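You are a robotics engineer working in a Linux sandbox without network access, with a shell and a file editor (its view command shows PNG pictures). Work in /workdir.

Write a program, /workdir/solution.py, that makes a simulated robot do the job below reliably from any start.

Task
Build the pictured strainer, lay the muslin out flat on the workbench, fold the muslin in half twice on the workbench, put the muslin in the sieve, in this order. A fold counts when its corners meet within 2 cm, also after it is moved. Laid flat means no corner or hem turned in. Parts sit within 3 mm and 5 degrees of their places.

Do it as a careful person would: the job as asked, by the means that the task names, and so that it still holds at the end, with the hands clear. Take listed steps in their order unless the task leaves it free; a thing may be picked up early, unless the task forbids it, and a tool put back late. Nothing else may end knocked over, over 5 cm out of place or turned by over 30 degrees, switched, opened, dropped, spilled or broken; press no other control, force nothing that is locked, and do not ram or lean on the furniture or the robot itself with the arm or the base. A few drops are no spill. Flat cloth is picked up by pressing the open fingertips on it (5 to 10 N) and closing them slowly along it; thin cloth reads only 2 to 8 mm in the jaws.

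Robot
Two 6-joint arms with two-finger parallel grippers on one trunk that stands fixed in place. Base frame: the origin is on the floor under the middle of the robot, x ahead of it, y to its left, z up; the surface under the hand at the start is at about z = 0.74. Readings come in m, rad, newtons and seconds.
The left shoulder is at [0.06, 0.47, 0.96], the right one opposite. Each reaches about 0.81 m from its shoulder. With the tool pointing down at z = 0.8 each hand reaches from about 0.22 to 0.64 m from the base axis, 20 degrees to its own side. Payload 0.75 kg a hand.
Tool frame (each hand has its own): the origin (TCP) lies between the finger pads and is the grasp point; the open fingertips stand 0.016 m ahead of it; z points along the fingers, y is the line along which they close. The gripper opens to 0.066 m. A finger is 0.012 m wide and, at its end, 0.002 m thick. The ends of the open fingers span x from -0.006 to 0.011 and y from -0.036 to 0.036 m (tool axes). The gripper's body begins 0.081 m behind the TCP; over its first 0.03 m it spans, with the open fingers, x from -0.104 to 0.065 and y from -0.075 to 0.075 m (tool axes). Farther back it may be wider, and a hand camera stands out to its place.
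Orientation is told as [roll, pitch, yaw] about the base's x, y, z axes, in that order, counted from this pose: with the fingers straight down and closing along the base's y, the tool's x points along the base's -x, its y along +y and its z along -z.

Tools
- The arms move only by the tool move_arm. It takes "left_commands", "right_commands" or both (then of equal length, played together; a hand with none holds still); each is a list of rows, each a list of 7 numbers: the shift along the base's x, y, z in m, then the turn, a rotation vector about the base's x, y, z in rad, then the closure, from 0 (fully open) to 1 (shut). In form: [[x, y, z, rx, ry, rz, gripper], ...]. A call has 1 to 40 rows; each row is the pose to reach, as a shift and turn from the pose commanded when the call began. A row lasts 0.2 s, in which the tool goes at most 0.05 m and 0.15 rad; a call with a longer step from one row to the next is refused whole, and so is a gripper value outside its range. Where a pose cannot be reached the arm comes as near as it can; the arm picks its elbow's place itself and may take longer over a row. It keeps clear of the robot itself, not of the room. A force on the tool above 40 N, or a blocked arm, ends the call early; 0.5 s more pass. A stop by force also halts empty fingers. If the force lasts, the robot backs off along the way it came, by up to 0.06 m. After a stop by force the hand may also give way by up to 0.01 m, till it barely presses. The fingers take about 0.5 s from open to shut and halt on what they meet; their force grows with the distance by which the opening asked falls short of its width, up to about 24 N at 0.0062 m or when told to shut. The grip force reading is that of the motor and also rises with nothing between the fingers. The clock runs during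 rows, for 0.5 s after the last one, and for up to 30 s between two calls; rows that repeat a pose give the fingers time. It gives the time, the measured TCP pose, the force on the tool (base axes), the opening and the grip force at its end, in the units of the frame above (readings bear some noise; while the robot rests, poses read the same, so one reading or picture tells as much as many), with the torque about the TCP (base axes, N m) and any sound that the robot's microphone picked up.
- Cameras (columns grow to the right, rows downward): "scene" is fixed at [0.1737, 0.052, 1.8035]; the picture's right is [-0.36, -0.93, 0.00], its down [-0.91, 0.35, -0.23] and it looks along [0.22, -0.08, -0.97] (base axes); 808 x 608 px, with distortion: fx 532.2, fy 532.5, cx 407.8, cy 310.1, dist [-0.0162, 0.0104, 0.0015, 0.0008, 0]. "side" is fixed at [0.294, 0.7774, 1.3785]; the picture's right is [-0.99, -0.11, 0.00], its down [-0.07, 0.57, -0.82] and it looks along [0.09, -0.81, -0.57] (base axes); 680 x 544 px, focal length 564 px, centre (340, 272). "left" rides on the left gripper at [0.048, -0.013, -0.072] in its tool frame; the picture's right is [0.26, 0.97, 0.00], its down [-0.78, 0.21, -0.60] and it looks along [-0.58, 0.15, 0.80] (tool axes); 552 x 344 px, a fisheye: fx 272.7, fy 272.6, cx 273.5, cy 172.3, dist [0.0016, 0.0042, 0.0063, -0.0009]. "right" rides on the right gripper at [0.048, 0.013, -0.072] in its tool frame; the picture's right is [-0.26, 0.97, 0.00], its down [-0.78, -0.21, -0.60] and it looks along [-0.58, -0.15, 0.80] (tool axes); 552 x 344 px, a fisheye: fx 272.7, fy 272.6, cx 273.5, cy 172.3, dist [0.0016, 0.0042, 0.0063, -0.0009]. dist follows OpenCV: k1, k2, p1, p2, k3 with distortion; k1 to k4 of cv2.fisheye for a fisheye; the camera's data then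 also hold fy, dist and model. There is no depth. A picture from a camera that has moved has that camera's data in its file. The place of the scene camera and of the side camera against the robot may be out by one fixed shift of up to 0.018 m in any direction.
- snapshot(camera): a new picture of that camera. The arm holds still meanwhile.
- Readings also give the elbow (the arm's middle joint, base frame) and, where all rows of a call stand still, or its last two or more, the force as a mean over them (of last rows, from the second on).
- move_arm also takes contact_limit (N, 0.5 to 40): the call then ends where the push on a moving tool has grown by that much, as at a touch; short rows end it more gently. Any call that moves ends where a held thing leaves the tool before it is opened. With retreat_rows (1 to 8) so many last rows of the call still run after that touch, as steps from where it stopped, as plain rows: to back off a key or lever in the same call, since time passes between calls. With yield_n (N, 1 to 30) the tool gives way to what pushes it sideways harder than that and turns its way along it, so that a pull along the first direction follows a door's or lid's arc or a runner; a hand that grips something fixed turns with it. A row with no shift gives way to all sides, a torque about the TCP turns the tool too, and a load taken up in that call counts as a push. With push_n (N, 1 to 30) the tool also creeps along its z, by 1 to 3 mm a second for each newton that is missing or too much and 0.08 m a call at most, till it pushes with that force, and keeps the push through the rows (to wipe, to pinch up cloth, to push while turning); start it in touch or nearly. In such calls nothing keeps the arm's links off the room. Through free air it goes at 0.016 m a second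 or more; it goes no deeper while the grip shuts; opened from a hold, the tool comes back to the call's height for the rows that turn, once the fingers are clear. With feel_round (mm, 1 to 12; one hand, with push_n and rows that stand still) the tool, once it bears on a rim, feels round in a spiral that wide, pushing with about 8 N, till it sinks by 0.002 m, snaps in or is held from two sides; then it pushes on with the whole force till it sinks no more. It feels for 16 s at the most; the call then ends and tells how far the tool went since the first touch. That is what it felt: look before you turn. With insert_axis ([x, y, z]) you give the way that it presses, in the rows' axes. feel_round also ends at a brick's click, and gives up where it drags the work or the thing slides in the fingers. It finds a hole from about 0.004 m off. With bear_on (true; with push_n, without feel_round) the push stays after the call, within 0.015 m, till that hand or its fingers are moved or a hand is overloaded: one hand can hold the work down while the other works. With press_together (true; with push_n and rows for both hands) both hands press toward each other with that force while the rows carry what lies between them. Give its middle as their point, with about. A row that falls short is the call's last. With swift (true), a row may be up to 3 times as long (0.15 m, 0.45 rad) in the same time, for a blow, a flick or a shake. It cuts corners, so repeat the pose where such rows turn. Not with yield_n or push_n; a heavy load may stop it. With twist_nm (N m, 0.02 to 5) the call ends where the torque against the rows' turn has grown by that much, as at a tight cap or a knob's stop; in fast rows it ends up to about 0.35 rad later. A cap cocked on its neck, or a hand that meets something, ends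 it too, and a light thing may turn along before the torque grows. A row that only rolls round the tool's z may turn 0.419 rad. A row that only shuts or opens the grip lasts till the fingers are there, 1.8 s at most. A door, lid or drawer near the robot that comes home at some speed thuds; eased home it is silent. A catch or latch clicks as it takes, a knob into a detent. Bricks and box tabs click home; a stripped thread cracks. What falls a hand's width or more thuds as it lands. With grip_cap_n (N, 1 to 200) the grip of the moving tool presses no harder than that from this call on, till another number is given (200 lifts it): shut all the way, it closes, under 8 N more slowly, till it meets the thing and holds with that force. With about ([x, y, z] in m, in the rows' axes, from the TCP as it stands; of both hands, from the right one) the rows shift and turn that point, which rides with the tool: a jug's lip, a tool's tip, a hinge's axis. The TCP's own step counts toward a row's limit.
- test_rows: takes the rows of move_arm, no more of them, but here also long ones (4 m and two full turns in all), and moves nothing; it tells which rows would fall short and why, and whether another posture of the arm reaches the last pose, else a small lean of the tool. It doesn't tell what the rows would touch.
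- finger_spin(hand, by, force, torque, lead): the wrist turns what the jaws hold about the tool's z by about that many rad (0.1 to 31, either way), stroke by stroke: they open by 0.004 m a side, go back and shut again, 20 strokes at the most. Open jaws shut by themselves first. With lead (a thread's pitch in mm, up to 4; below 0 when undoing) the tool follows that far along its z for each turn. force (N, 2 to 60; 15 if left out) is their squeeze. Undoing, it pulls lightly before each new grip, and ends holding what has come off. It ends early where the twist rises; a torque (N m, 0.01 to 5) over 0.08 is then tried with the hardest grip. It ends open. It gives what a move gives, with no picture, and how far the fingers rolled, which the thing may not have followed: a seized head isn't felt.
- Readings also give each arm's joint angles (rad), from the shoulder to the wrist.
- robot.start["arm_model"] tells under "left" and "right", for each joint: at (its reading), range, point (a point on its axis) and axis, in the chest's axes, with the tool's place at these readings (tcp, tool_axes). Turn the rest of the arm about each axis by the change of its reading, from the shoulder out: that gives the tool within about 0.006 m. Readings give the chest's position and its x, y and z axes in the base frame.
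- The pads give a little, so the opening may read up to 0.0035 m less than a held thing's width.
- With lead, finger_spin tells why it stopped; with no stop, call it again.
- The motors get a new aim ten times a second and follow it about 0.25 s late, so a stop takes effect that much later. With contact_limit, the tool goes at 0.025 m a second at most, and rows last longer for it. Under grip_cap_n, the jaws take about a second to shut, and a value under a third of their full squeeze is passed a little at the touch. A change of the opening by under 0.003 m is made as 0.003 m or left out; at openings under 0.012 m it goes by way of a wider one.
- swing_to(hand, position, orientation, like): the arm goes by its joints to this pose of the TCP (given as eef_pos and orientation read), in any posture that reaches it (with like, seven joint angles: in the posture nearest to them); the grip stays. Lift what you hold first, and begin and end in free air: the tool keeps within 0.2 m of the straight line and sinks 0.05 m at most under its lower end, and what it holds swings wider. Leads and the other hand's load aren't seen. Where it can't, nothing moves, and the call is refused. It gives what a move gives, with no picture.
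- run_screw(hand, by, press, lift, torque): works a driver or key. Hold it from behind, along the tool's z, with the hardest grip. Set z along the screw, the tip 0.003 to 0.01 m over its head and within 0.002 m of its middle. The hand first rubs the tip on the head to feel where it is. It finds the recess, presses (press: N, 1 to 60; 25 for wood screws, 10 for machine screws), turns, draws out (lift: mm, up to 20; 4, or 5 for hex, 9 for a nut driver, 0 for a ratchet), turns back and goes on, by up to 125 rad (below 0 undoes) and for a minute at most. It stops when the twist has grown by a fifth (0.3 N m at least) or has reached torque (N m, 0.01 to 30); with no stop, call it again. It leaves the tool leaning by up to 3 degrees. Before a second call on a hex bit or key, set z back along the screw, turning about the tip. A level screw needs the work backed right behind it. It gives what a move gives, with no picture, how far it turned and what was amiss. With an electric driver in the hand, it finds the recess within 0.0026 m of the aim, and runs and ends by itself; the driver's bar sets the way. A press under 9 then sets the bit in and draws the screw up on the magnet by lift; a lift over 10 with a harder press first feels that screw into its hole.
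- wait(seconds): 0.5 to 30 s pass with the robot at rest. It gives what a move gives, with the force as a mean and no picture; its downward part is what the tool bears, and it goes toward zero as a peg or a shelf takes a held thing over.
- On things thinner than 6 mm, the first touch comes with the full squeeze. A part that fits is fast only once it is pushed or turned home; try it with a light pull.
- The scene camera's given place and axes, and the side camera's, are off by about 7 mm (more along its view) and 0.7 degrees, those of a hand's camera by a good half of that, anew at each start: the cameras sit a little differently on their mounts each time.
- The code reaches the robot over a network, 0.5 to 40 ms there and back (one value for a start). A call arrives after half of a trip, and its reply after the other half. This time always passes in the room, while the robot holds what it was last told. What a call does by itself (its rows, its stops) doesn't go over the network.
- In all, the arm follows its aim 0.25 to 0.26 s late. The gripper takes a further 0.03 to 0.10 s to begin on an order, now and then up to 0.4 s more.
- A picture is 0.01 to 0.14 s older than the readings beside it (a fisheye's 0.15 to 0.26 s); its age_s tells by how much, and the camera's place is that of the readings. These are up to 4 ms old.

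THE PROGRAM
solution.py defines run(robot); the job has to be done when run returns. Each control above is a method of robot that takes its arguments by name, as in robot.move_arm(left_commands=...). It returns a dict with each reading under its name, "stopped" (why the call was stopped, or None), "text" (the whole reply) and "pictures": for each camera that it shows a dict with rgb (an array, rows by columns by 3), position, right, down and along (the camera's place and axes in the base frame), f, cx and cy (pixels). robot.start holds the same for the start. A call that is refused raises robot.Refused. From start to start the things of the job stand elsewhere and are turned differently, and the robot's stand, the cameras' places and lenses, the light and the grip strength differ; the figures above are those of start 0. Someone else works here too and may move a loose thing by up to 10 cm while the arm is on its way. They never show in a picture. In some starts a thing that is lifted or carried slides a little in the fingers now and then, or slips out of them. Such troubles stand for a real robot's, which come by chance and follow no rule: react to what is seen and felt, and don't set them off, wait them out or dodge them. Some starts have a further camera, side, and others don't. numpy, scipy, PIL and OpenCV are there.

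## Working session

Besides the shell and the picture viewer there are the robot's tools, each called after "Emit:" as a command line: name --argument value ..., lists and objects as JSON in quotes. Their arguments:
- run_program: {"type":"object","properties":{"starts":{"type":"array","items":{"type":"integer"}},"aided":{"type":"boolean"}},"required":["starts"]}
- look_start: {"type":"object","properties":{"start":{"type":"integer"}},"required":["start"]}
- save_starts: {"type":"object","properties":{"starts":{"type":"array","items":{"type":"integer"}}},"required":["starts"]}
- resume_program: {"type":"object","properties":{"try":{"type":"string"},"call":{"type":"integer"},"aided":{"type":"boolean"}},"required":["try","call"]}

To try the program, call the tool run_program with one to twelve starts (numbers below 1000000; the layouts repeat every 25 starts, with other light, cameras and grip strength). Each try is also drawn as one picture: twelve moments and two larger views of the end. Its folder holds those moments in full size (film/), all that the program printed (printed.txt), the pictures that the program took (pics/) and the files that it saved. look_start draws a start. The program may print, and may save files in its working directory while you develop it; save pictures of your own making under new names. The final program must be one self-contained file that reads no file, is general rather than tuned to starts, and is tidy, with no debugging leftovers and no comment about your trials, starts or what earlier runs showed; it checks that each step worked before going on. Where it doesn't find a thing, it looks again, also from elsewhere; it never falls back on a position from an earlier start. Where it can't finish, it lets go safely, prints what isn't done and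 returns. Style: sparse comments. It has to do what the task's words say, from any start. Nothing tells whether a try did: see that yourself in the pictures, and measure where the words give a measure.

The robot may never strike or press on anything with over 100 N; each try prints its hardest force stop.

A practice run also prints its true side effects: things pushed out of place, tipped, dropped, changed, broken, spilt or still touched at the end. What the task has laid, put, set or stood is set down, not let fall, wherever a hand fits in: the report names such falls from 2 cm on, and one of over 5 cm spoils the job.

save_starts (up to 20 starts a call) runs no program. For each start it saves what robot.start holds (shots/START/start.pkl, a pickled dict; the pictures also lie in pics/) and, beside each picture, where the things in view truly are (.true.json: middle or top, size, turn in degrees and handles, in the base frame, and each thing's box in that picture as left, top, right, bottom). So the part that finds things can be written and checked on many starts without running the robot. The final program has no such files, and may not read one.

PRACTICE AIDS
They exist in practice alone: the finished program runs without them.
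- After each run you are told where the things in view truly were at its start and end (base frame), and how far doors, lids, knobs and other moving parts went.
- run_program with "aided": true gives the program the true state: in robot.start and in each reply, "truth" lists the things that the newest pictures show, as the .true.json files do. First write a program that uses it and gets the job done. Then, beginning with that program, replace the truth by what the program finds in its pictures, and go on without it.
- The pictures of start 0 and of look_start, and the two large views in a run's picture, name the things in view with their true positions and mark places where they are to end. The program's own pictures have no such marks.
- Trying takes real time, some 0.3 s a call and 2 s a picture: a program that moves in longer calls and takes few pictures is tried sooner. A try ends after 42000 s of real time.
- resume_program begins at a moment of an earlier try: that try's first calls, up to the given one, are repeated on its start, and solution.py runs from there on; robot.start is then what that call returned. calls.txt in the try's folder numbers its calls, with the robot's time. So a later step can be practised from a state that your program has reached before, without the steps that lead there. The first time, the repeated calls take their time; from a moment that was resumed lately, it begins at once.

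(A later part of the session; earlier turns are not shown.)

```bash
cd /workdir; sed -n 431,900p src/fold.py
```

```text
    def bring_home(self, patch, box):
        """Slides and turns the cloth till the box's first corner is at home; gives its new silhouette and box."""
        for _ in range(7):
            shift, turn = self.way_home(patch, box, patch.tips(box)[0].p)
            if norm(shift) < 0.01 and abs(turn) < 0.06:
                break
            step = turn / np.ceil(abs(turn) / 0.9 + 1e-6)
            least = GYRATION * np.sqrt(patch.area) * abs(step) / 0.37
            shifts = max(norm(shift) * (step == turn), least) * toward(heading(shift) + np.arange(24) * np.pi / 12).T
            u, w = self.local(patch.middle + shifts[:, None] + turned(patch.rim[::5] - patch.middle, step)).T
            crowding = np.maximum([w - self.EDGE, self.END - w, u - self.FAR, self.BRINK - 0.085 - u], 0).max((0, 1))
            self.shove(patch.middle, patch.area, shifts[np.argmin(norm(shifts - shift) + 4 * crowding)], step, 0.06 - 0.03 * abs(step))
            self.withdraw(self.right)
            patch = self.see('moved')
            box = patch.square(turned(unit(box[0] - box[2]), step))
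            print('  moved', round(patch.area / SIDE ** 2, 2), mm(self.local(box[0]) - self.local(self.home)), round(np.degrees(self.way_home(patch, box, box[0])[1])))
        return patch, box

    def turn(self, patch, box, first):
        """Brings another corner of the cloth home."""
        print('  turn', first)
        self.creased = np.roll(self.creased, -first)
        return self.bring_home(patch, np.roll(box, -first, 0))

    def iron(self, patch, box, depth):
        """Lets so much of the cloth hang over the bench's edge and draws it home by its far hem; that undoes tucks and pleats."""
        normal = unit((box[2:] - box[:2]).mean(0))
        hem, (shift, turn) = patch.tip(box[2:].mean(0), -normal).p, self.way_home(patch, box, box[0])
        length = np.percentile((hem - patch.rim) @ normal, 85)
        end = patch.middle + shift + turned(hem - 0.035 * normal - patch.middle, turn)
        first = shift + (self.BRINK + min(SIDE - 0.045, max(length - 0.025, SIDE - 0.075)) - 0.035 - self.local(end)[0]) * self.ahead
        start = hem - 0.035 * normal
        if norm(first) > 0.015:
            start = self.shove(patch.middle, patch.area, first, np.clip(turn, *np.array([-7, 7]) * norm(first)), 0.03)(start)
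        out = min(self.BRINK + max(length - depth, 0.085) - 0.035, self.local(start)[0])
        self.slide([start, *self.world([[u, self.local(end)[1]] for u in (out, out, self.local(self.berth)[0] + SIDE - 0.035)])])

    def edge_from_home(self, patch, box, hand):
        """The corners at the ends of the near or of the left side, if the hands can pinch them."""
        tips = patch.tips(box)
        corners = self.pair(tips[0], tips[hand], hand)
        return corners if self.local(np.array([tips[0].p, tips[hand].p]))[:, 0].min() > self.NEAR + 0.004 and self.can_pinch(corners) else None

    def flatten(self, first):
        """Works on the muslin until it lies flat; gives its near corners and its box.

        Corners that have been pinched tend to curl under, so they are kept on the side that is to be held."""
        spreads = itertools.chain(first, itertools.cycle(FOR_HEAP))
        tried, last, limit, turns = set(), np.inf, 0.011, 3
        for _ in range(60):
            patch = self.see('state')
            box, share = patch.square(self.leftward - self.ahead), patch.area / SIDE ** 2
            faults = np.maximum(patch.flaws(box) - 0.005, [patch.bluntness(tip) for tip in patch.tips(box)])
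            dev_state(self, patch, box, faults)
            near, smooth = faults[:2].max(), share > 0.9 and faults.max() < limit
            back = turns and min((0, 1, -1), key=lambda k: np.roll(self.creased, -k)[2:].sum())
            corners = smooth and not back and self.edge_from_home(patch, box, 1)
            if corners:
                return corners, box
            if 0.02 < near < last - 0.008:
                tried &= {'turn'}
            last, limit = near, min(limit + 0.001 * (faults.max() < 0.025), 0.018)
            with contextlib.suppress(Slip):
                if smooth and back:
                    tried, turns = set(), turns - 1
                    self.turn(patch, box, back)
                elif smooth and 'home' not in tried:
                    tried.add('home')
                    self.bring_home(patch, box)
                elif share > 0.8 and np.sum(self.local(patch.rim)[:, 0] < self.NEAR + 0.002) > 25:
                    print('  pull')
                    self.shove(patch.middle, patch.area, 0.05 * self.ahead, 0.0, 0.07)
                elif share > 0.58 and near > 0.009 and 'iron' not in tried:
                    tried.add('iron')
                    print('  iron')
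                    self.iron(patch, box, min(0.05 + 1.6 * near, 0.12))
                elif share < 0.64:
                    tried = set()
                    self.spread(*next(spreads))
                elif limit < near < 0.025 and 'wipe' not in tried:
                    tried.add('wipe')
                    for tip, fault in zip(patch.tips(box), faults[:2]):
                        if fault > limit:
                            print('  wipe')
                            self.wipe(tip, WIPES[2:])
                elif share > 0.9 and max(faults.max(), limit) < 0.016:
                    limit = 0.016
                elif faults[2:].max() > limit and 'turn' not in tried:
                    tried = {'turn'}
                    self.turn(patch, box, -1 if faults[3] > faults[2] else 1)
                else:
                    tried = set()
                    self.relay(patch, box, faults)
            self.put_down()
        raise Failure('the muslin does not lie flat')

    def relay(self, patch, box, faults):
        """Lays the cloth out anew by its best side, which is first turned to be the near or the left one."""
        costs = faults - 0.012 * self.creased
        first, hand = min(itertools.product((0, 1, -1), (1, -1)), key=lambda way: costs[way[0]] + costs[sum(way)] + 0.012 * abs(way[0]))
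        print('  relay', first, 'A' if hand > 0 else 'B')
        corners = not first and self.edge_from_home(patch, box, hand) or self.edge_from_home(*self.turn(patch, box, first), hand)
        if not corners:
            return self.spread(*FOR_HEAP[0])
        self.creased = np.r_[1, 1, self.creased[[2, -hand]]]
        self.take_edge(corners)
        self.lay()

    def lay_half(self, runs, width):
        """Drapes the cloth until its lower half lies square and smooth on the bench; gives the corners of that half."""
        goal = self.berth + np.array([[0, 0], [width, 0], [width, 0.1], [0, 0.1]]) @ [-self.leftward, self.ahead]
        heights = SIDE - np.array([0.022, 0.016])
        for k in range(5):
            self.drape({arm: at(self.home - runs[arm] * self.leftward, h) for arm, h in zip(self.rig.arms, heights)})
            patch = self.silhouette(self.rig.look(None, 'half'), 0.003)
            if patch is None:
                raise Slip
            hem = patch.align(goal, 0.04, 0.04, (3, 0, 1))
            tips = [patch.confirm(Corner(p, unit(self.ahead - arm.side * self.leftward)), 0.03) for arm, p in zip(self.rig.arms, hem)]
            flaws = patch.flaws(hem + [[0], [0], [0.1], [0.1]] * unit(hem[3] - hem[0]), 0.07)[:2]
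            leads = ([tip.p for tip in tips] - goal[:2]) @ self.ahead
            dev_half(self, tips, flaws, leads)
            if max(flaws.max(), np.ptp(leads), -leads.min(), self.local(tips[0].p)[1] - self.EDGE + 0.017) < 0.014 + 0.002 * k:
                break
            heights -= np.clip(0.6 * leads, -0.02, 0.02)
        return dict(zip(self.rig.arms, tips)), unit(hem[[1, 3]] - hem[0])

    def slack(self, tip, spot, axes):
        """How far short of its spot the left hand is to stop, judged by the fold's place; cloth gathered at the pinch spreads out later."""
        patch = self.silhouette(self.rig.look(None, 'slack'), 0.005)
        along, away = axes @ ((patch.rim[patch.free] if patch else tip[None]) - tip).T
        fold = away[(np.abs(along - 0.055) < 0.04) & (away > 0.09)]
        to_go = (self.left.tip - at(spot, BENCH + 0.012)) @ at(axes[1], -0.6)
        print('  slack', len(fold), mm(np.median(fold)) if len(fold) else 0, mm([(self.left.tip[:2] - spot) @ axes[1], self.left.tip[2] - BENCH]), '#', len(LOG))
        return np.clip(0.9 * (SIDE / 2 - 0.007 + to_go / 2 - np.median(fold)), -0.002, 0.014) if len(fold) > 20 else 0.004

    def land(self, tips, axes, insets, span, early):
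        """Brings the hands down near the lower half's corners, watching them; gives how far each was dragged along on the way."""
        seen = []
        for d, h in (0.03, 0.036), (0.011, 0.01), (0, 0):
            spots = {arm: tip.p + insets[arm] @ axes - early[arm] * (d / 0.03) ** 0.5 * axes[1] for arm, tip in tips.items()}
            if not d:
                spots[self.left] += self.slack(tips[self.left].p, spots[self.left], axes) * axes[1]
            excess = max(norm(spots[self.left] - spots[self.right]) - span, 0) / 2 * axes[0]
            self.draw({arm: at(p + arm.side * excess, 0.012) for arm, p in spots.items()}, axes[1], [(d, h)], axes[1], 0.01 + 0.4 * d)
            for arm, tip in tips.items():
                near = self.close_up(arm, tip.p + 0.02 * tip.inward, 'land')
                tips[arm] = near.confirm(tip, 0.038 if d else 0.02, 0.35) if near else tip
            seen.append([tip.p @ axes[1] for tip in tips.values()])
        print('  land', *mm(np.diff(seen, axis=0)).T)
        return dict(zip(tips, np.subtract(seen[0], seen[-1])))

    def first_fold(self, corners, box):
        """Lifts the near edge, lays the lower half of the cloth down and sets the held corners on its corners."""
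        self.take_edge(corners, box)
        runs, width = {arm: (grip.p - box[0]) @ unit(box[1] - box[0]) for arm, grip in self.grips.items()}, norm(box[1] - box[0])
        insets = {arm: np.array([runs[arm], self.grips[arm].depth]) / 2 + more
                  for arm, more in zip(self.rig.arms, ([-0.001, 0.008], [0.001 - width / 2, 0.001]))}
        span, early = norm(self.left.tip - self.right.tip) + 0.004, dict.fromkeys(self.rig.arms, 0.005)
        for _ in range(3):
            dragged = [arm for arm, d in self.land(*self.lay_half(runs, width), insets, span, early).items() if d > 0.011]
            if not dragged:
                break
            early.update({arm: early[arm] + 0.007 for arm in dragged})
        dev_held(self)
        self.release(self.left, self.right)
        dev_tips(self, 'raw1')
        self.withdraw()

    def folded(self, size, first):
        """The cloth's silhouette and box, if it lies neatly folded to this size; a strip's right end has yet to be smoothed."""
        patch = self.see('folded', 0.005)
        box = patch.quad(first)
        misfit, flaws = norm(np.roll(box, -1, 0) - box) - size, patch.flaws(box)
        print('  folded', mm(misfit), mm(flaws))
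        if size is STRIP:
            faults = np.r_[np.abs(misfit) - 0.002, flaws - 0.009, flaws[0] - 0.7 * flaws[1]]
        else:
            faults = np.r_[np.abs(misfit), flaws + 0.001]
        if faults.max() > self.tolerance:
            raise Slip
        return patch, box

    def second_fold(self):
        """Lays the right end of the strip over on its left end."""
        arm = self.right
        for ways in (BOTH_LAYERS, BOTH_LAYERS[1:], BOTH_LAYERS[1:]):
            patch, box = self.folded(STRIP, self.leftward - self.ahead)
            along, normal = unit(box[1] - box[0]), turned(unit(box[2] - box[1]), np.pi / 2)
            self.take({arm: patch.tip(box[1] + 0.066 * unit(box[2] - box[1]), normal)}, ways, box)
            grip, p = self.grips[arm], self.grips[arm].p
            tilt = 0.85 * np.sign(toward(grip.yaw + grip.skew + np.pi / 2) @ along)
            grip.rock += tilt
            for step in (0.02, 0.044), (0.08, 0.044):
                self.draw({arm: at(p, 0.0)}, -along, [step], along, 0.015)
                dev_wings(self, 'raised', along)
            grip.rock -= tilt
            self.draw({arm: at(p, 0.0)}, -along, [(0.135, 0.032)], along, 0.015)
            dev_wings(self, 'rolled', along)
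            vacated = box[1] + np.mgrid[0.015:0.05:0.002, 0.005:0.065:0.002].T @ unit(box[[0, 2]] - box[1])
            if self.cleared(self.rig.look(arm, 'rolled'), vacated, 0.1):
                break
            self.draw({arm: at(p, 0.0)}, -along, [(0.1, 0.042), (0.05, 0.048), (0, 0.012)], along, 0.015)
            self.put_down()
        else:
            raise Slip
        spot = ((box[1] - p) @ along + 0.0045) * along + cross(along, p - box[1]) * unit(box[3] - box[0])
        seen, stub = self.silhouette(self.rig.look(None, 'stub'), 0.003), box[[0, 0, 3, 3]] + [[0], [0.1], [0.1], [0]] * along
        stub = seen.align(stub, 0.025, 0.04, (2, 3, 0)) if seen else stub
        print('  stub', mm(self.local(stub[0]) - self.local(box[0])))
        for d, h in (0.04, 0.016), (0.012, 0.014), (0, 0.012), (0, 0):
            self.draw({arm: at(stub[0] + spot, 0.02)}, along, [(d, h)], along, 0.01 + 0.4 * d)
            near = h and self.close_up(arm, stub[0] + spot, 'land')
            stub = near.align(stub, 0.015) if near else stub
        dev_wings(self, 'held2', along)
        self.release(arm)
        dev_tips(self, 'raw2')
        box = self.comb(stub[[0, 0, 3, 3]] + [[0], [SIDE / 2], [SIDE / 2], [0]] * unit(stub[1] - stub[0]))
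        dev_tips(self, 'comb')
        box = self.smooth_packet(box)
        dev_tips(self, 'wiped')
        self.comb(box, 0.105)

    def see_packet(self, box, tag='packet'):
        self.withdraw(self.right)
        view = self.rig.look(None, tag)
        patch = self.silhouette(view, 0.005)
        for reach in (0.025, 0.01) if patch else ():
            box = patch.align(box, reach, 0.1, (1, 2, 3))
        return view, box

    def comb(self, box, depth=0.09):
        """Lets the packet's loose corners hang over the bench's edge and draws them back, so that turned-in ones fall open."""
        turn = wrap(heading(self.ahead) - heading(box[2] - box[0]))
        if abs(turn) > 0.3:
            box = self.shove(box.mean(0), (SIDE / 2) ** 2, -0.025 * self.ahead - 0.035 * self.leftward, turn, 0.015)(box)
        box = self.see_packet(box, 'turned')[1]
        start, tip = box[2] + 0.055 * unit(box[0] - box[2]), self.local(box[0])[0]
        self.slide([start + (u - tip) * self.ahead for u in (tip, *[self.BRINK - depth] * 3, self.BRINK + 0.03)])
        return self.see_packet(box + (self.BRINK + 0.03 - tip) * self.ahead, 'combed')[1]

    def smooth_packet(self, box):
        """Strokes the upper half out to its two loose corners; one that is flipped back shows by its shadow."""
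        for k in range(4):
            view, box = self.see_packet(box)
            along, away = axes = unit(box[[1, 3]] - box[0])
            places = box[0] + np.mgrid[0:SIDE / 2:0.001, 0:SIDE / 2:0.001].T @ axes
            light = ndimage.gaussian_filter(sample(np.float32(view.rgb).mean(-1), view.project(at(places, BENCH + 0.006))), 1.5)
            shade = (light < 0.92 * ndimage.grey_closing(light, 21))[:, 22:110]
            near, far = shade[16:60].sum() > 300, shade[70:122].sum() > 350
            print('  shade', shade[16:60].sum(), shade[70:122].sum(), '#', view.number)
            if k == 2 or (k and not near and not far):
                return box
            if far:
                self.wipe(Corner(box[3], turned(-away, 0.55)), WIPES)
            if near or not k:
                self.wipe(Corner(box[0] + 0.008 * away, turned(along, 0.45)), WIPES)

    def wipe(self, corner, strokes):
        """Pins the cloth with one finger and strokes it toward a corner with the other."""
        for how in [how for how in strokes if self.can_pinch({self.right: corner}, how)]:
            grasps = self.grasps({self.right: corner}, how)
            self.visit({arm: shifted(T, 0.045 * UP) for arm, (T, e) in grasps.items()}, grip=0.8)
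            self.stroke(grasps, how, np.linspace(0.013, how.gap, 7), 0.045)

    def plan_scoop(self, w):
        """The best way to scoop under a hem that crosses the bench's edge at w."""
        arm, angles = self.left, np.mgrid[0.1:0.91:0.1, 0.52:0.95:0.07, 0:0.65:0.08].reshape(3, -1).T
        scoops = sorted((Scoop(arm, self.world([self.BRINK, w - 0.01]), self.ahead, *a) for a in angles), key=lambda scoop: scoop.cost)
        for spare, scoop in itertools.product((0.003, -0.002, -0.007), scoops):
            outer, inner = self.world([[self.BRINK - scoop.out - spare, w + d] for d in (0.016, -scoop.under)])
            poses = scoop.way_out(*self.lookout(w))[::-1]
            poses += [scoop.pose(outer, -scoop.dip), scoop.pose(inner, -scoop.dip), scoop.pose(inner - 0.01 * self.leftward, 0.006, 0)]
            body = np.vstack([apply(T, HAND_CORNERS[16:]) for T in poses[-3:]])
            if (body[:, 0].min() > 0.11 and np.all((body[:, 2] > BENCH + 0.011) | (self.local(body)[:, 0] < self.BRINK - 0.012))
                    and np.all(scoop.q - arm.errors > LOW + 0.05) and scoop.q[3] + scoop.q[5] < 0
                    and min(gap_to(T, self.hands.obstacles) for T in poses) > 0.002 and dev_count() and self.rig.allows(arm, poses)):
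                print('  stance', spare, scoop.angles, mm([scoop.out, scoop.dip, scoop.under]), scoop.q[3:].round(2), DEV.pop('count', 0))
                return scoop
        raise Failure('there is no room to pick the folded muslin up')

    def lookout(self, w):
        """Where the left hand sees the bench's edge at w from, and a place above that."""
        return at(self.world([self.BRINK - 0.006, w + 0.05]), 0.03), at(self.world([self.BRINK + 0.015, w + 0.03]), 0.1)

    def see_brink(self, w):
        """Where the left hand's camera has a hem that crosses the bench's edge near w."""
        view, (u, v) = self.rig.look(self.left, 'brink'), np.mgrid[0.002:0.008:0.0005, 0.03:-0.06:-0.0005]
        cloth = sample(np.float32(creamy(view)), view.project(at(self.world(np.stack([self.BRINK + u, w + v], -1)), BENCH + 0.001)))
        hem = np.argmax(np.cumsum(0.5 - cloth.mean(0)))
        print('  brink', mm(v[0, hem]), '#', view.number)
        return np.array([self.BRINK, w + v[0, hem]]) if 16 < hem < 110 else None

    def jut(self, box, goal):
        """Slides the packet till its loose corners jut over the bench's edge, pressing so far off its middle that they come to lead."""
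        for _ in range(4):
            turn = wrap(Scoop.ASKEW + heading(self.ahead - self.leftward) - heading(box[2] - box[0]))
            turn = np.clip(turn, *np.array([-8, 8]) * norm(goal - box[0]))
            moved = self.shove(box.mean(0), (SIDE / 2) ** 2, goal - turned(box[0] - box.mean(0), turn) - box.mean(0), turn, 0.015)
            box = self.see_packet(moved(box), 'jut')[1]
            dev_jut(self, box[0], goal, box)
            if np.all(np.abs(self.local(box[0]) - self.local(goal)) < [0.004, 0.01]):
                break
        return box

    def pick_up(self):
        w = min(self.local(self.home)[1], self.EDGE - 0.048)
        scoop = self.stance = self.stance or self.plan_scoop(w)
        for thickest in 0.0055, 0.007, 0.01, 0.01:
            patch, box = self.folded(PACKET, 0.3 * self.leftward - self.ahead)
            box = self.jut(patch.align(box, 0.01, 0.1, (1, 2, 3)), self.world([self.BRINK - scoop.jut, w - scoop.jut * scoop.ASKEW]))
            way_out = scoop.way_out(*self.lookout(w))
            self.visit({self.left: way_out[-1]}, grip=0.0)
            self.rig.play({self.left: way_out[::-1]})
            spot = self.see_brink(w)
            held, whole = (False, False) if spot is None else self.scoop(scoop, spot, unit(box[2] - box[0]), thickest)
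            if whole:
                return
            self.rig.play({self.left: way_out})
            self.withdraw(self.left)
            self.slide([box.mean(0) + d * self.ahead for d in (0.015, 0.085)])
            self.withdraw(self.right)
            dev_tips(self, 'back')
            if held:
                break
        raise Slip

    def scoop(self, scoop, spot, inward, thickest):
        """Takes the loose corners by their faces, with one finger passing under them.

        Tells whether they were held without bunching, and whether no layer stayed behind; otherwise it has let go again."""
        arm, out, dip, under = self.left, scoop.out, scoop.dip, scoop.under
        track = [(out, -0.03, 0.015, GAPE)] + [(out, -0.012, h, GAPE) for h in (0.003, -0.012, -dip)]
        track += [(out - 0.005, d, -dip, GAPE) for d in np.linspace(-0.003, under, 3)]
        track += [(out - 0.005 * (1 - t), under + 0.01 * t, (dip + 0.009) * t - dip, GAPE - 0.034 * t) for t in np.linspace(0, 1, 6)]
        track += [(*track[-1][:3], gap) for gap in (0.026, 0.02, 0.013, 0.006, 0, 0, 0)]
        poses = [scoop.pose(self.world(spot - [u, d]), h, gap) for u, d, h, gap in track]
        self.rig.play({arm: poses[:7]}, gain=0, dogged=True)
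        dev_low(self, spot)
        self.rig.play({arm: poses[7:]}, {arm: [1 - row[3] / GAPE for row in track[7:]]}, gain=0, dogged=True)
        dev_scooped(self)
        self.grips[arm] = grip = Grip(arm, arm.pose, arm.tip[:2], -unit(arm.pose[:2, 1]), inward, scoop.BITE)
        lift = [scoop.pose(grip.p + t * t * 0.04 * inward, 0.009 + t * 0.041, 0.0) for t in (0.25, 0.5, 0.75, 1)]
        self.rig.play({arm: lift + lift[-1:]}, gain=0, dogged=True)
        beneath = self.world(spot + np.mgrid[0.003:0.013:0.001, -0.035:-0.005:0.001].T)
        held = self.holds(arm, most=thickest)
        if held and arm.width > 0.003 - 0.1 * self.tolerance and self.cleared(self.rig.look(arm, 'lifted'), beneath, 0.5):
            self.rig.play({arm: scoop.way_out(at(grip.p + 0.04 * inward, 0.05), at(grip.p + 0.05 * inward, 0.13), 0.0)})
            return True, True
        self.rig.play({arm: lift[::-1] + poses[-1:]}, gain=0, dogged=True)
        self.rig.play({arm: [poses[k] for k in (12, 12, 11, 1, 0)]}, {arm: [0.3] * 5}, gain=0, dogged=True)
        return held, False

    def carry(self):
        """Lifts the packet by its loose corners and lays it in the sieve, with the hand slanting as it did when it took them."""
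        arm, length, mesh = self.left, SIDE / np.sqrt(2) - 0.028, SEAT + MESH - BENCH
        way = unit(self.ahead - self.leftward)
        way = max(unit(np.array(CORNERS) @ self.job.stand[:2, :2].T), key=lambda d: d @ way)
        self.draw({arm: at(arm.tip, 0.0)}, way, [(0.01, length), (0, mesh + length + 0.06)], None, 0.025)
        dev_tips(self, 'up')
        self.grips[arm].face(way)
        end = at(self.job.stand[:2, 3] - (length / 2 - 0.026) * way - 0.006 * turned(way, np.pi / 2) - 0.01 * self.leftward - 0.015 * self.ahead, mesh)
        self.draw({arm: end}, way, [(length + 0.012, length + 0.06), (length + 0.012, length + 0.02)])
        side(self.rig, 'hang')
        self.draw({arm: end}, way, [(length + 0.008, length), (length - 0.02, length - 0.012), (0.35 * length, 0.5 * length), (0.008, 0.035)], way, 0.02)
        e, down = at(-unit(arm.pose[:2, 1]), 0.0), end + (BENCH + 0.01) * UP - arm.tip
        T = shifted(rocked(arm.pose, e, np.arcsin(-arm.pose[2, 1]) - 0.6), down)
        self.rig.go(arm, T, step=0.012)
        self.rig.look(arm, 'laid')
        dev_tips(self, 'down')
        track = np.array([(0, 0), (0, 0), (10, 2), (22, 8), (32, 18), (36, 50)]) / 1000
        self.rig.play({arm: [shifted(T, h * UP - d * e - 0.01 * T[:3, 1]) for d, h in track]}, {arm: [1 - 0.02 / GAPE] * len(track)}, gain=0, dogged=True)

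    def over_sieve(self):
        """The square millimetres of the sieve that the muslin covers, counted from the sieve's middle."""
        view, grid = self.rig.look(None, 'final'), np.mgrid[-0.13:0.13:0.001, -0.13:0.13:0.001].T
        cloth = sample(creamy(view), view.project(at(apply(self.job.stand, at(grid, 0.0)), SEAT + MESH + 0.01)))
        mask = largest((cloth > 0.97) & (np.abs(grid).max(-1) < SIEVE))
        return np.zeros((0, 2)) if mask is None else grid[mask]

    def in_sieve(self):
        """Whether the packet lies inside the sieve's rim, still folded."""
        cells = self.over_sieve()
        share, on_rim = len(cells) * 4e-6 / SIDE ** 2, np.sum(np.abs(cells).max(-1) > SIEVE - 0.002)
        print('  in sieve', round(share, 2), on_rim)
        return 0.92 < share < 1.1 and on_rim < 80

    def fetch(self):
        """Takes the muslin back to the bench if it is in the sieve."""
        arm = self.left
        for how in TOP_LAYER[1:] * 2:
            cells = self.over_sieve()
            if len(cells) < 3000:
                return
            spot = apply(self.job.stand, at(np.clip(np.median(cells, 0), -0.06, 0.06), 0.0))[:2]
            T = self.hands.stances({arm: self.wish(arm, spot, SEAT + MESH - BENCH, lean=0.0, level=True)})[arm]
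            self.grips[arm], e = Grip(arm, T, spot, T[:2, 1], T[:2, 1], how.inner), T[:3, 1]
            self.visit({arm: shifted(T, 0.08 * UP)}, grip=0.3)
            self.stroke({arm: (shifted(T, how.gap / 2 * e), e)}, how, np.linspace(how.gap, 0, 7), 0.03)
            print('  fetch', round(arm.width * 1000, 1))
            with contextlib.suppress(Slip):
                self.hoist({arm: at(spot, 0.4)})
            self.put_down()

    def work(self):
        """Flattens, folds and stows the muslin; begins again, a little less strictly, wherever it has come out untidy."""
        self.make_room()
        self.withdraw()
        first = []
        for attempt in range(12):
            self.job.done, self.tolerance = 1, 0.0075 + 0.0001 * attempt ** 2
            try:
                corners, box = self.flatten(first)
                self.job.done, first = 2, FOR_STRIP
                self.first_fold(corners, box)
                self.second_fold()
                dev_tips(self, 'fold2')
                self.job.done, first = 3, FOR_PACKET
                self.follow_strainer()
                self.pick_up()
                self.carry()
                self.withdraw()
                dev_tips(self, 'end')
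                if self.in_sieve() and dev_enough(self):
                    return
            except Slip:
                self.put_down()
            self.fetch()
            self.follow_strainer()
        raise Failure('the muslin keeps coming undone')
```

```bash
cd /workdir; for s in 175 176 178 179 181 184 188 190 191 194 197 199; do echo -n "$s: "; grep -E "^  slack|^RAW1|^  folded" runs/086_start$s/log.txt | awk '/slack/{printf "\n   %s", $0; f=1} /RAW1/{printf " | %s", $0} /folded/{if(f==1){printf " | %s", $0; f=0}}' | tr -s ' ' | cut -c1-190; echo; done
```

```text
175: 
 slack 81 133 [ 8 27] # 108 | RAW1 486 L [ 3 -5] R [ 1 12] z [ 1 11 2 1] # 111 | folded [0 8 1 2] [0 6 0 1]

176: 
 slack 80 127 [ 7 26] # 208 | RAW1 576 L [-2 4] R [0 9] z [ 1 10 15 1] # 211 | folded [-6 0 2 -1] [0 0 0 3]

178: 
 slack 81 136 [10 22] # 100 | RAW1 343 L [ 3 -2] R [-5 7] z [ 5 5 17 1] # 103 | folded [-5 4 1 1] [0 0 2 4]
 slack 80 131 [13 23] # 158 | RAW1 575 L [ 2 -1] R [-4 -4] z [ 1 4 15 8] # 161 | folded [-1 0 -1 4] [4 0 0 1]
 slack 81 133 [ 7 21] # 277 | RAW1 1305 L [11 -2] R [30 10] z [ 1 7 16 9] # 280 | folded [-3 4 -1 -1] [ 0 6 0 11]

179: 
 slack 80 135 [ 7 24] # 108
 slack 80 133 [ 7 24] # 116 | RAW1 369 L [-1 -3] R [ 2 11] z [ 1 13 15 1] # 119 | folded [1 3 2 2] [0 7 0 3]
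 slack 71 135 [10 27] # 205
 slack 69 128 [ 9 29] # 214 | RAW1 882 L [0 3] R [-2 17] z [ 1 4 11 3] # 217 | folded [-6 0 4 4] [10 9 0 0]

181: 
 slack 80 127 [10 27] # 103
 slack 80 124 [ 9 27] # 111 | RAW1 402 L [7 5] R [-2 8] z [1 4 3 1] # 114 | folded [ -4 -7 1 -11] [0 0 0 0]
 slack 82 133 [ 7 28] # 139 | RAW1 517 L [-3 1] R [ 0 17] z [ 1 12 7 1] # 142 | folded [-2 1 1 -5] [0 1 4 2]

184: 
 slack 80 136 [10 22] # 114 | RAW1 494 L [ 9 -3] R [2 9] z [ 1 4 18 1] # 117 | folded [-3 2 0 4] [0 0 0 0]
 slack 81 140 [14 5] # 234
 slack 81 136 [ 3 16] # 244 | RAW1 1309 L [ 12 -16] R [-4 2] z [ 2 12 15 1] # 247 | folded [-3 1 2 2] [0 5 0 0]

188: 
 slack 77 128 [ 8 23] # 113 | RAW1 364 L [-2 -1] R [9 6] z [ 1 15 2 1] # 116 | folded [ 0 3 -1 0] [1 3 0 0]

190: 
 slack 44 129 [ 7 28] # 143
 slack 41 124 [ 8 29] # 151 | RAW1 450 L [ 3 -12] R [-5 21] z [ 1 25 11 1] # 154 | folded [-4 6 0 -3] [0 9 0 0]

191: 
 slack 81 132 [10 25] # 122 | RAW1 493 L [ 3 -9] R [0 7] z [1 2 1 1] # 125 | folded [-2 -1 -2 2] [0 0 4 3]

194: 
 slack 80 119 [ 8 24] # 114 | RAW1 356 L [-8 2] R [-4 13] z [1 6 1 1] # 117 | folded [ -3 6 0 -13] [ 0 17 0 0]
 slack 81 123 [10 29] # 140 | RAW1 449 L [16 1] R [-3 11] z [1 4 2 1] # 143 | folded [-4 7 -2 -9] [ 0 17 0 0]
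 slack 81 138 [10 27] # 257 | RAW1 1284 L [-6 -2] R [3 9] z [10 8 5 8] # 260 | folded [-6 6 0 -2] [ 9 6 4 12]

197: 
 slack 80 129 [ 4 15] # 117 | RAW1 466 L [ 18 -10] R [ 4 20] z [ 1 25 7 1] # 120 | folded [ 1 3 -2 0] [1 0 0 0]

199: 
 slack 80 129 [ 5 22] # 101 | RAW1 330 L [-8 -7] R [ 8 20] z [1 7 9 1] # 104 | folded [-3 2 0 3] [4 0 0 0]
 slack 76 122 [11 30] # 178 | RAW1 718 L [-6 5] R [ 6 12] z [13 19 7 6] # 181 | folded [-2 2 2 3] [9 8 0 0]
```

```bash
cd /workdir; cat fl.sh; ./fl.sh 086 178 184 179 194 2>&1 | cut -c1-1800
```

```text
#!/bin/bash
r=$1; shift
for s in "$@"; do echo "=== $s"; grep -E "^state|spread|iron|wipe|turn|relay|pull|SLIP|pinch [HT]|hang|RAW1|FOLD2|ROOM" runs/${r}_start$s/log.txt | tr -s ' ' | sed -E 's/\[ /[/g; s/ s-?[0-9]+//g; s/ at \[.*\]//; s/pinch (.*) # [0-9]+/\1/; s/ f -?[0-9]+ -?[0-9]+//; s/(RAW1|FOLD2).*/ \1/' | tr -d '\n' | sed 's/state /\n/g'; echo; done
=== 178

246 0.22 # 80 spread 1 H0 l1.6 t3 r2.0 t4 hang [256 214] SHORT 277.5 lead<lay<spread<flatten<work left row 1: the arm is stretched; s
293 0.73 73/68z2 80/84z3 4/4z1 24/43z1 # 89 iron
316 0.97 4/4z2 8/9z12 3/4z1 7/4z1 # 90 H0 l1.6 t5 r1.6 t21 RAW1 FOLD2 SLIP folded
442 0.29 # 134 spread 0 T0 r1.6 t20
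472 0.36 # 138 spread 1 H0 l1.6 t7 r1.6 t45 hang [233 118]
503 0.66 40/4z1 107/193z2 69/110z1 5/12z12 # 146 iron
526 0.84 8/4z1 55/110z1 56/61z1 5/10z12 # 147 iron
548 0.96 7/4z1 4/5z3 6/11z1 7/11z12 # 148 H0 l1.6 t8 r2.0 t19 RAW1 FOLD2 SLIP folded
695 0.27 # 192 spread 0 T0 r2.0 t22
726 0.25 # 196 spread 1 H0 l2.0 t12 r1.6 t88 hang [218 139]
767 0.66 72/26z3 110/215z0 13/29z1 27/16z16 # 205 iron
791 0.81 3/7z4 89/152z1 3/1z1 25/24z17 # 206 iron
813 0.81 2/5z4 89/185z1 3/3z1 25/23z17 # 207 turn -1
852 0.8 24/27z17 2/3z4 91/186z1 2/1z1 # 211 pull
864 0.8 24/31z17 1/2z4 90/184z1 5/6z1 # 212 iron
886 0.81 22/20z17 34/10z4 84/147z1 5/9z1 # 213 relay 0 B turn 0 H0 l2.0 t7 r2.0 t10 STOP 919.3 stretch<lay<relay<flatten<wo in row 3 (left hand): the held thing left th hang [477 244]
936 0.41 # 221 spread -1 T0 l2.0 t26 r1.6 t70 hang [249 87]
1002 0.42 # 231 spread -1 T0 l2.0 t12 r1.6 t28 hang [232 199]
1048 0.81 50/30z1 73/68z14 1/6z5 9/16z15 # 240 pull
1060 0.91 19/25z1 30/46z12 1/4z6 9/16z15 # 241 iron
1081 0.95 4/3z1 24/41z12 1/5z5 8/14z15 # 242 wipe
1092 0.94 5/3z1 19/31z18 1/5z5 8/14z15 # 243 relay 0 A H0 l0.0 t19 r1.6 t9 H1 l1.6 t9 hang [234 237]
1132 0.91 6/8z1 35/42z4 2/4z5 8/15z15 # 252 iron
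1154 0.95 5/1z1 20/32z3 1/5z5 8/15z15 # 253 iron
1174 0.97 3/2z1 21/31z4 3/5z5 9/14z15 # 254 wipe
1186 0.95 5/3z1 16/29z13 1/4z5 8/14z15 # 255 relay 0 A H0 l1.6 t6 r1.2 t12 hang [234 233]
1216 0.86 40/22z1 57/61z6 1/5z5 8/16z15 # 262 iron
1238 0.96 3/2z1 20/32z3 2/5z5 7/14z15 # 263 iron
1259 0.97 3/2z1 22/32z3 3/5z5 7/15z15 # 264 wipe
1270 0.96 3/2z1 15/29z13 1/4z5 8/15z15 # 265 H0 l1.6 t6 r0.0 t18 H1 r1.2 t13 RAW1 FOLD2 SLIP folded
1404 0.26 # 311 spread 0 T0 r1.6 t10
1435 0.31 # 315 spread 1 H0 l2.0 t5 r1.6 t16 hang [226 236]
1463 0.93 4/6z1 4/16z16 10/7z1 18/12z13 # 323 turn -1
1492 0.93 19/20z16 2/1z2 6/10z15 11/13z1 # 326 pull
1504 0.94 21/21z17 2/3z2 5/10z15 10/5z1 # 327 iron
1525 0.95 19/20z17 4/3z2 6/9z14 7/5z1 # 328 wipe
1538 0.94 16/17z15 3/3z2 6/9z14 7/4z1 # 329 relay 1 A turn 1 H0 l2.0 t15 r0.0 t30 H1 r2.7 t10 hang [218 235]
=== 184

266 0.21 # 83 spread 1 H0 l1.6 t12 r2.3 t6 hang [244 251]
324 0.92 8/11z1 10/16z23 3/2z1 17/17z17 # 93 iron
345 0.95 6/8z1 -2/4z19 4/5z1 17/17z17 # 94 turn -1
376 0.97 20/19z17 4/4z1 -3/4z19 2/4z1 # 97 iron
397 0.96 18/16z17 3/3z1 -3/4z19 2/5z1 # 98 wipe
411 0.96 12/8z15 4/3z1 -3/4z19 2/5z1 # 99 turn 1
454 0.98 5/6z1 0/6z18 2/3z1 11/8z15 # 103 H0 l2.3 t6 r1.6 t14 RAW1 FOLD2 SLIP pick_up
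662 0.26 # 153 spread 0 T0 r1.4 t14
688 0.27 # 157 spread 1 H0 l1.8 t8 r2.1 t96 hang [203 123]
718 0.6 64/15z7 115/188z1 68/141z5 6/19z12 # 165 iron
743 0.75 8/5z4 88/145z2 65/130z1 7/18z13 # 166 iron
766 0.76 7/4z3 86/145z2 63/130z1 7/19z13 # 167 turn 1
857 0.81 77/116z1 66/100z2 3/22z13 8/1z4 # 175 iron
880 0.96 20/28z14 4/4z1 6/22z13 6/2z3 # 176 wipe
893 0.96 17/15z18 3/4z1 5/22z13 6/2z3 # 177 relay 0 B H0 l0.0 t15 r1.8 t8 H1 l1.8 t22 hang [227 250] SHORT 925.0 lead<lay<relay<flatten<work< left row 12: joint 6 at its end (1 
944 0.9 7/6z1 3/1z1 34/38z7 18/13z10 # 186 turn 1
1022 0.96 3/5z1 22/34z6 3/2z4 5/3z1 # 193 iron
1044 0.98 2/4z1 5/6z1 3/4z4 0/2z1 # 194 turn -1
1085 0.98 1/8z1 3/3z1 4/4z1 3/3z5 # 198
1086 0.98 0/8z1 3/3z1 4/4z1 3/3z5 # 199 relay 0 A turn 0 spread 1 H0 l2.1 t7 r1.6 t4 hang [261 264]
1121 0.42 # 207 spread -1 T0 l0.0 t21 r0.0 t38 T1 l2.3 t28 r1.8 t26 hang [235 226] SHORT 1178.1 lead<lay<spread<flatten<work left row 14: joint 6 at its end (1 
1197 0.86 43/24z15 46/51z13 21/24z4 1/6z2 # 220 iron
1219 0.94 14/20z15 1/6z2 11/9z10 3/7z1 # 221 H0 l1.6 t5 r0.0 t31 H1 r1.6 t16 RAW1 FOLD2 SLIP folded
1412 0.27 # 278 spread 0 T0 r1.8 t15
1444 0.42 # 282 spread 1 H0 l2.1 t20 r1.8 t92 hang [235 267]
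1476 0.55 113/151z23 121/201z1 24/21z8 20/14z5 # 290 spread -1 T0 l1.6 t43 r1.6 t18 hang [232 224] SHORT 1508.3 lead<lay<spread<flatten<work left row 2: the arm is stretched; s SHORT 1512.5 lead<lay<spread<flatten<work left row 12: joint 6 at its end (1 
1532 0.57 106/156z25 69/67z14 10/18z2 91/115z0 # 299 iron
1556 0.73 79/66z10 4/7z1 10/14z2 92/122z1 # 300 iron
1579 0.76 77/88z10 4/7z1 10/13z2 84/106z1 # 301 turn -1
=== 179

247 0.23 # 85 spread 1 H0 l2.2 t15 r1.4 t14 hang [231 234]
287 0.8 60/46z8 44/45z22 3/8z1 55/37z1 # 94 iron
310 0.97 2/2z9 14/12z20 4/5z1 6/6z1 # 95 wipe
321 0.97 1/1z9 9/8z17 3/5z1 6/6z1 # 96 H0 l1.8 t11 r0.0 t22 H1 r1.8 t17 RAW1 FOLD2 SLIP pick_up
512 0.26 # 156 spread 0 T0 r0.0 t10 T1 r1.4 t10
547 0.34 # 162 spread 1 H0 l1.8 t37 r1.8 t30 hang [195 235]
576 0.58 95/65z3 123/283z21 31/4z1 14/22z1 # 170 iron
600 0.6 91/60z3 123/284z20 25/6z1 14/24z1 # 171 spread -1 T0 l1.8 t32 r1.8 t17 hang [231 223]
651 0.61 90/121z26 73/83z1 2/3z6 89/128z5 # 180 iron
674 0.8 56/22z1 11/15z9 0/4z7 87/127z4 # 181 iron
696 0.8 57/28z3 12/14z9 0/4z7 86/121z4 # 182 turn -1
736 0.8 82/120z4 49/43z1 11/13z9 10/11z7 # 186 iron
759 0.97 18/20z16 1/3z1 11/14z9 3/2z7 # 187 wipe
771 0.97 16/17z19 1/4z1 10/14z9 2/2z7 # 188
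772 0.97 16/17z19 1/4z1 10/14z9 3/2z7 # 189 turn 1
826 0.97 0/6z1 11/17z9 1/4z7 12/16z19 # 194 H0 l1.4 t15 r1.8 t9 RAW1 FOLD2
=== 194

286 0.37 # 95 spread 1 H0 l1.7 t7 r2.0 t15 hang [249 254]
322 0.96 1/7z7 2/9z5 4/6z1 7/3z12 # 103 H0 l1.7 t13 r2.2 t5 RAW1 SLIP folded
362 0.48 # 121 spread 1 T0 l2.2 t24 r2.2 t21 hang [212 228]
400 0.86 60/71z1 50/26z1 0/6z1 4/3z9 # 129 iron
422 0.98 2/4z6 3/6z9 2/5z1 4/6z9 # 130 H0 l2.2 t16 r2.2 t7 RAW1 FOLD2 SLIP folded
548 0.27 # 174 spread 0 T0 r2.2 t17
574 0.33 # 178 spread 1 H0 l2.2 t7 r1.7 t92 hang [251 135]
606 0.33 # 186 spread -1 T0 l1.7 t22 r2.0 t100 STOP 626.1 lead<hoist<lay<spread<flatte in row 16 (right hand): the held thing left  SLIP lead
644 0.38 # 192 spread -1 T0 l3.1 t47 r1.7 t32 hang [98 223]
706 0.63 116/229z9 80/37z13 17/17z1 36/41z1 # 202 iron
729 0.95 9/9z1 3/2z7 18/21z1 7/11z1 # 203 turn 1
782 0.92 2/5z7 16/25z1 10/14z1 14/17z1 # 208 iron
802 0.96 2/2z7 7/12z1 4/4z1 15/14z1 # 209
804 0.96 2/2z7 7/12z1 4/4z1 14/14z1 # 210 turn -1
855 0.85 69/75z1 34/3z7 18/19z1 34/4z1 # 215 pull
867 0.94 13/26z1 4/0z6 17/19z1 7/8z1 # 216 iron
888 0.97 7/7z1 4/3z1 18/18z1 4/5z1 # 217 turn 1
930 0.93 3/6z1 19/32z1 4/3z1 16/12z1 # 221 iron
951 0.96 2/3z1 8/15z1 5/1z1 14/13z1 # 222 turn -1
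991 0.88 47/56z1 2/8z1 18/20z1 27/3z1 # 226 pull
1003 0.96 13/18z1 3/2z1 19/19z1 4/5z1 # 227 iron
1023 0.98 6/8z1 3/3z1 18/18z1 3/4z1 # 228 turn 1
1090 0.9 15/6z1 17/25z1 5/6z1 35/31z1 # 234 iron
1110 0.95 2/4z1 9/14z1 4/5z1 15/17z1 # 235 turn -1
1151 0.9 35/46z1 3/6z1 18/20z1 19/2z1 # 239 pull
1163 0.96 13/19z1 3/2z1 19/19z1 4/4z1 # 240 iron
1184 0.98 6/8z1 4/3z1 19/17z1 4/5z1 # 241 turn 1
1237 0.9 2/1z1 15/24z1 5/6z1 43/39z1 # 246 iron
1258 0.97 3/3z1 7/11z1 5/3z1 15/14z1 # 247 H0 l2.2 t7 r9.5 t7 RAW1 FOLD2
```

```bash
cd /workdir; for s in 179 184; do echo == $s; awk '/^RAW2/{n++} n==1{print} /SLIP/{if(n==1)exit}' runs/086_start$s/log.txt | tr -s ' ' | cut -c1-170; done; grep -n "def take" -A16 src/arm.py | head -40
```

```text
== 179
RAW2 393 [ 15 -17] [-2 -2] [0 5] [5 6] z [ 1 10 3 18] gap 11 19 # 136
 slide 6 [-38 -74] 46 miss [1 1]
 slide 5 [22 0] 0 miss [3 2]
COMB 419 [ -19 -121] [-1 -3] [ 2 -4] [ 3 -3] z [ 1 5 5 14] gap 4 14 # 139
 shade 0 0 # 140
 shade 0 0 # 141
WIPED 447 [ -8 -119] [-2 -4] [-3 -2] [ 0 -3] z [ 1 5 4 11] gap 4 10 # 142
 slide 5 [-11 0] 0 miss [2 1]
FOLD2 463 [ -16 -122] [-1 0] [-2 0] [ 1 -4] z [ 1 5 6 13] gap 5 13 # 145
 stance 0.003 [0.4 0.94 0. ] [11 24 43] [-0.31 -0.35 -1.36] 1
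 folded [-4 -3 -2 -4] [0 0 0 0]
 slide 4 [-68 74] -28 miss [3 1]
 jutted [0 0] true [15 -2] 21 # 148
 brink 5 # 149
 low [ -8 -44 -23] tips [-15 -27 -12] [-24 -18 1] [-25 -18 2] [-24 -22 9]
 scooped 6.5 [ -2 5 -24] [ 5 -2 -32] [ 2 -2 -41] [ 3 -5 -37] # 151
 STOP 489.9 scoop<pick_up<work<_run_code in row 5 (left hand): the force on the tool 
 left behind 0.26 0.0
 STOP 491.1 scoop<pick_up<work<_run_code in row 4 (left hand): the force on the tool 
 slide 2 [70 0] 0 miss [1 1]
BACK 512 [-10 -13] [0 2] [1 4] [0 0] z [ 1 5 4 11] gap 4 10 # 153
 SLIP pick_up
== 184
RAW2 522 [ 10 -17] [0 0] [28 5] [3 6] z [1 2 2 8] gap 28 28 # 134
 slide 5 [-38 -73] 45 miss [0 1]
 slide 5 [51 0] 0 miss [2 3]
COMB 549 [ 8 -117] [0 2] [10 15] [0 1] z [ 1 1 2 18] gap 18 23 # 137
 shade 0 0 # 138
 shade 0 0 # 139
WIPED 579 [ 20 -113] [0 3] [14 7] [-4 6] z [1 1 4 5] gap 18 18 # 140
 slide 5 [-18 0] 0 miss [3 2]
FOLD2 596 [ -1 -105] [1 2] [16 1] [-1 -1] z [1 1 5 6] gap 17 17 # 143
 stance -0.002 [0.1 0.59 0.08] [22 22 27] [-0.34 0.66 -1.13] 111
 folded [-3 -4 -3 -3] [0 0 0 1]
 slide 3 [-73 42] -19 miss [0 2]
 jutted [-4 -1] true [30 -4] 20 # 146
 brink 9 # 147
 low [-14 -35 -9] tips [ 3 -49 -25] [ -6 -50 -23] [-12 -52 -12] [-29 -49 -12]
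 scooped 1.8 [-13 10 35] [ 6 6 10] [-2 -1 11] [14 -5 6] # 149
 slide 2 [70 0] 0 miss [2 3]
BACK 661 [ 3 -65] [4 4] [11 -1] [-2 -3] z [1 1 4 7] gap 13 13 # 150
 SLIP pick_up
174:    def take(self, reply):
175-        for arm in self.arms:
176-            arm.read(reply)
177-        return reply
178-
179-    def play(self, plans, grips=None, forces=None, gain=0.8, **options):
180-        """Plays one pose a row for each arm in plans; grips and forces give its closures and pushes by row."""
181-        grips, forces = grips or {}, forces or {}
182-        aims = {arm: arm.commands(poses, forces.get(arm)) for arm, poses in plans.items()}
183-        starts = {arm: arm.q for arm in plans}
184-        reply = self.send({arm: list(zip(aims[arm][0], grips.get(arm, [arm.grip] * len(plans[arm])))) for arm in plans}, **options)
185-        for arm, (_, goal, drag) in aims.items():
186-            free = gain and arm not in forces and not self.halted
187-            if free and arm.synced:
188-                arm.learn(starts[arm], goal, drag, gain)
189-            arm.drag = np.where(drag == 0, arm.drag, drag)
190-            if free and not arm.synced and np.all(drag[:3] != 0):
```

```bash
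cd /workdir; for f in runs/08[0-6]_start*/log.txt; do grep -E "^FOLD2|^  scooped|^BACK|^END|SLIP pick_up|^  left behind|^  jutted|STOP.*scoop" $f | tr -s ' ' | awk -v f=${f:5:12} '/^FOLD2/{if(b)print f,s; s="F2 g"$(NF-3); b=0; on=1} /jutted/{j=$0; sub(/.*true/,"",j); sub(/#.*/,"",j)} /scooped/{s=s" j"j"sc"$2} /STOP/{s=s" STOP"} /left behind/{if(on&&s~/sc/)s=s" lb"$3"/"$4} /^BACK/{s=s" BACK g"$(NF-3); b=1} /^END/{s=s" END g"$(NF-3); on=0} /SLIP/{s=s" SLIP"; on=0} END{if(b)print f,s}'; done | cut -c1-220
```

```text
083_start132 F2 g29 j [28 11] 24 sc2.2 lb0.62/0.0 BACK g30 j [25 8] 23 sc2.4 lb0.99/0.0 BACK g28 j [20 3] 23 sc3.6 lb0.85/0.0 BACK g27 j [22 6] 22 sc2.4 lb0.69/0.0 BACK g27 SLIP
083_start142 F2 g19 j [24 4] 23 sc2.3 lb0.87/0.0 BACK g22 j [23 6] 23 sc2.1 lb0.9/0.0 BACK g28 j [25 9] 24 sc2.1 lb0.84/0.0 BACK g29 j [24 4] 22 sc2.1 lb0.18/0.74 END g184
083_start148 F2 g10 j [11 -8] 20 sc7.5 BACK g10 j [ 8 -19] 23 sc2.7 lb0.04/0.53 END g13
084_start153 F2 g14 j [18 -2] 20 sc7.1 BACK g13 j [14 -2] 20 sc2.7 lb0.02/0.63 END g12
084_start165 F2 g25 j [19 8] 21 sc1.6 lb0.77/0.0 BACK g23 SLIP
084_start174 F2 g10 j [19 5] 21 sc1.9 lb0.63/0.0 BACK g8 SLIP
086_start179 F2 g5 j [15 -2] 21 sc6.5 STOP lb0.26/0.0 STOP BACK g4 SLIP
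086_start184 F2 g17 j [30 -4] 20 sc1.8 BACK g13 SLIP
```

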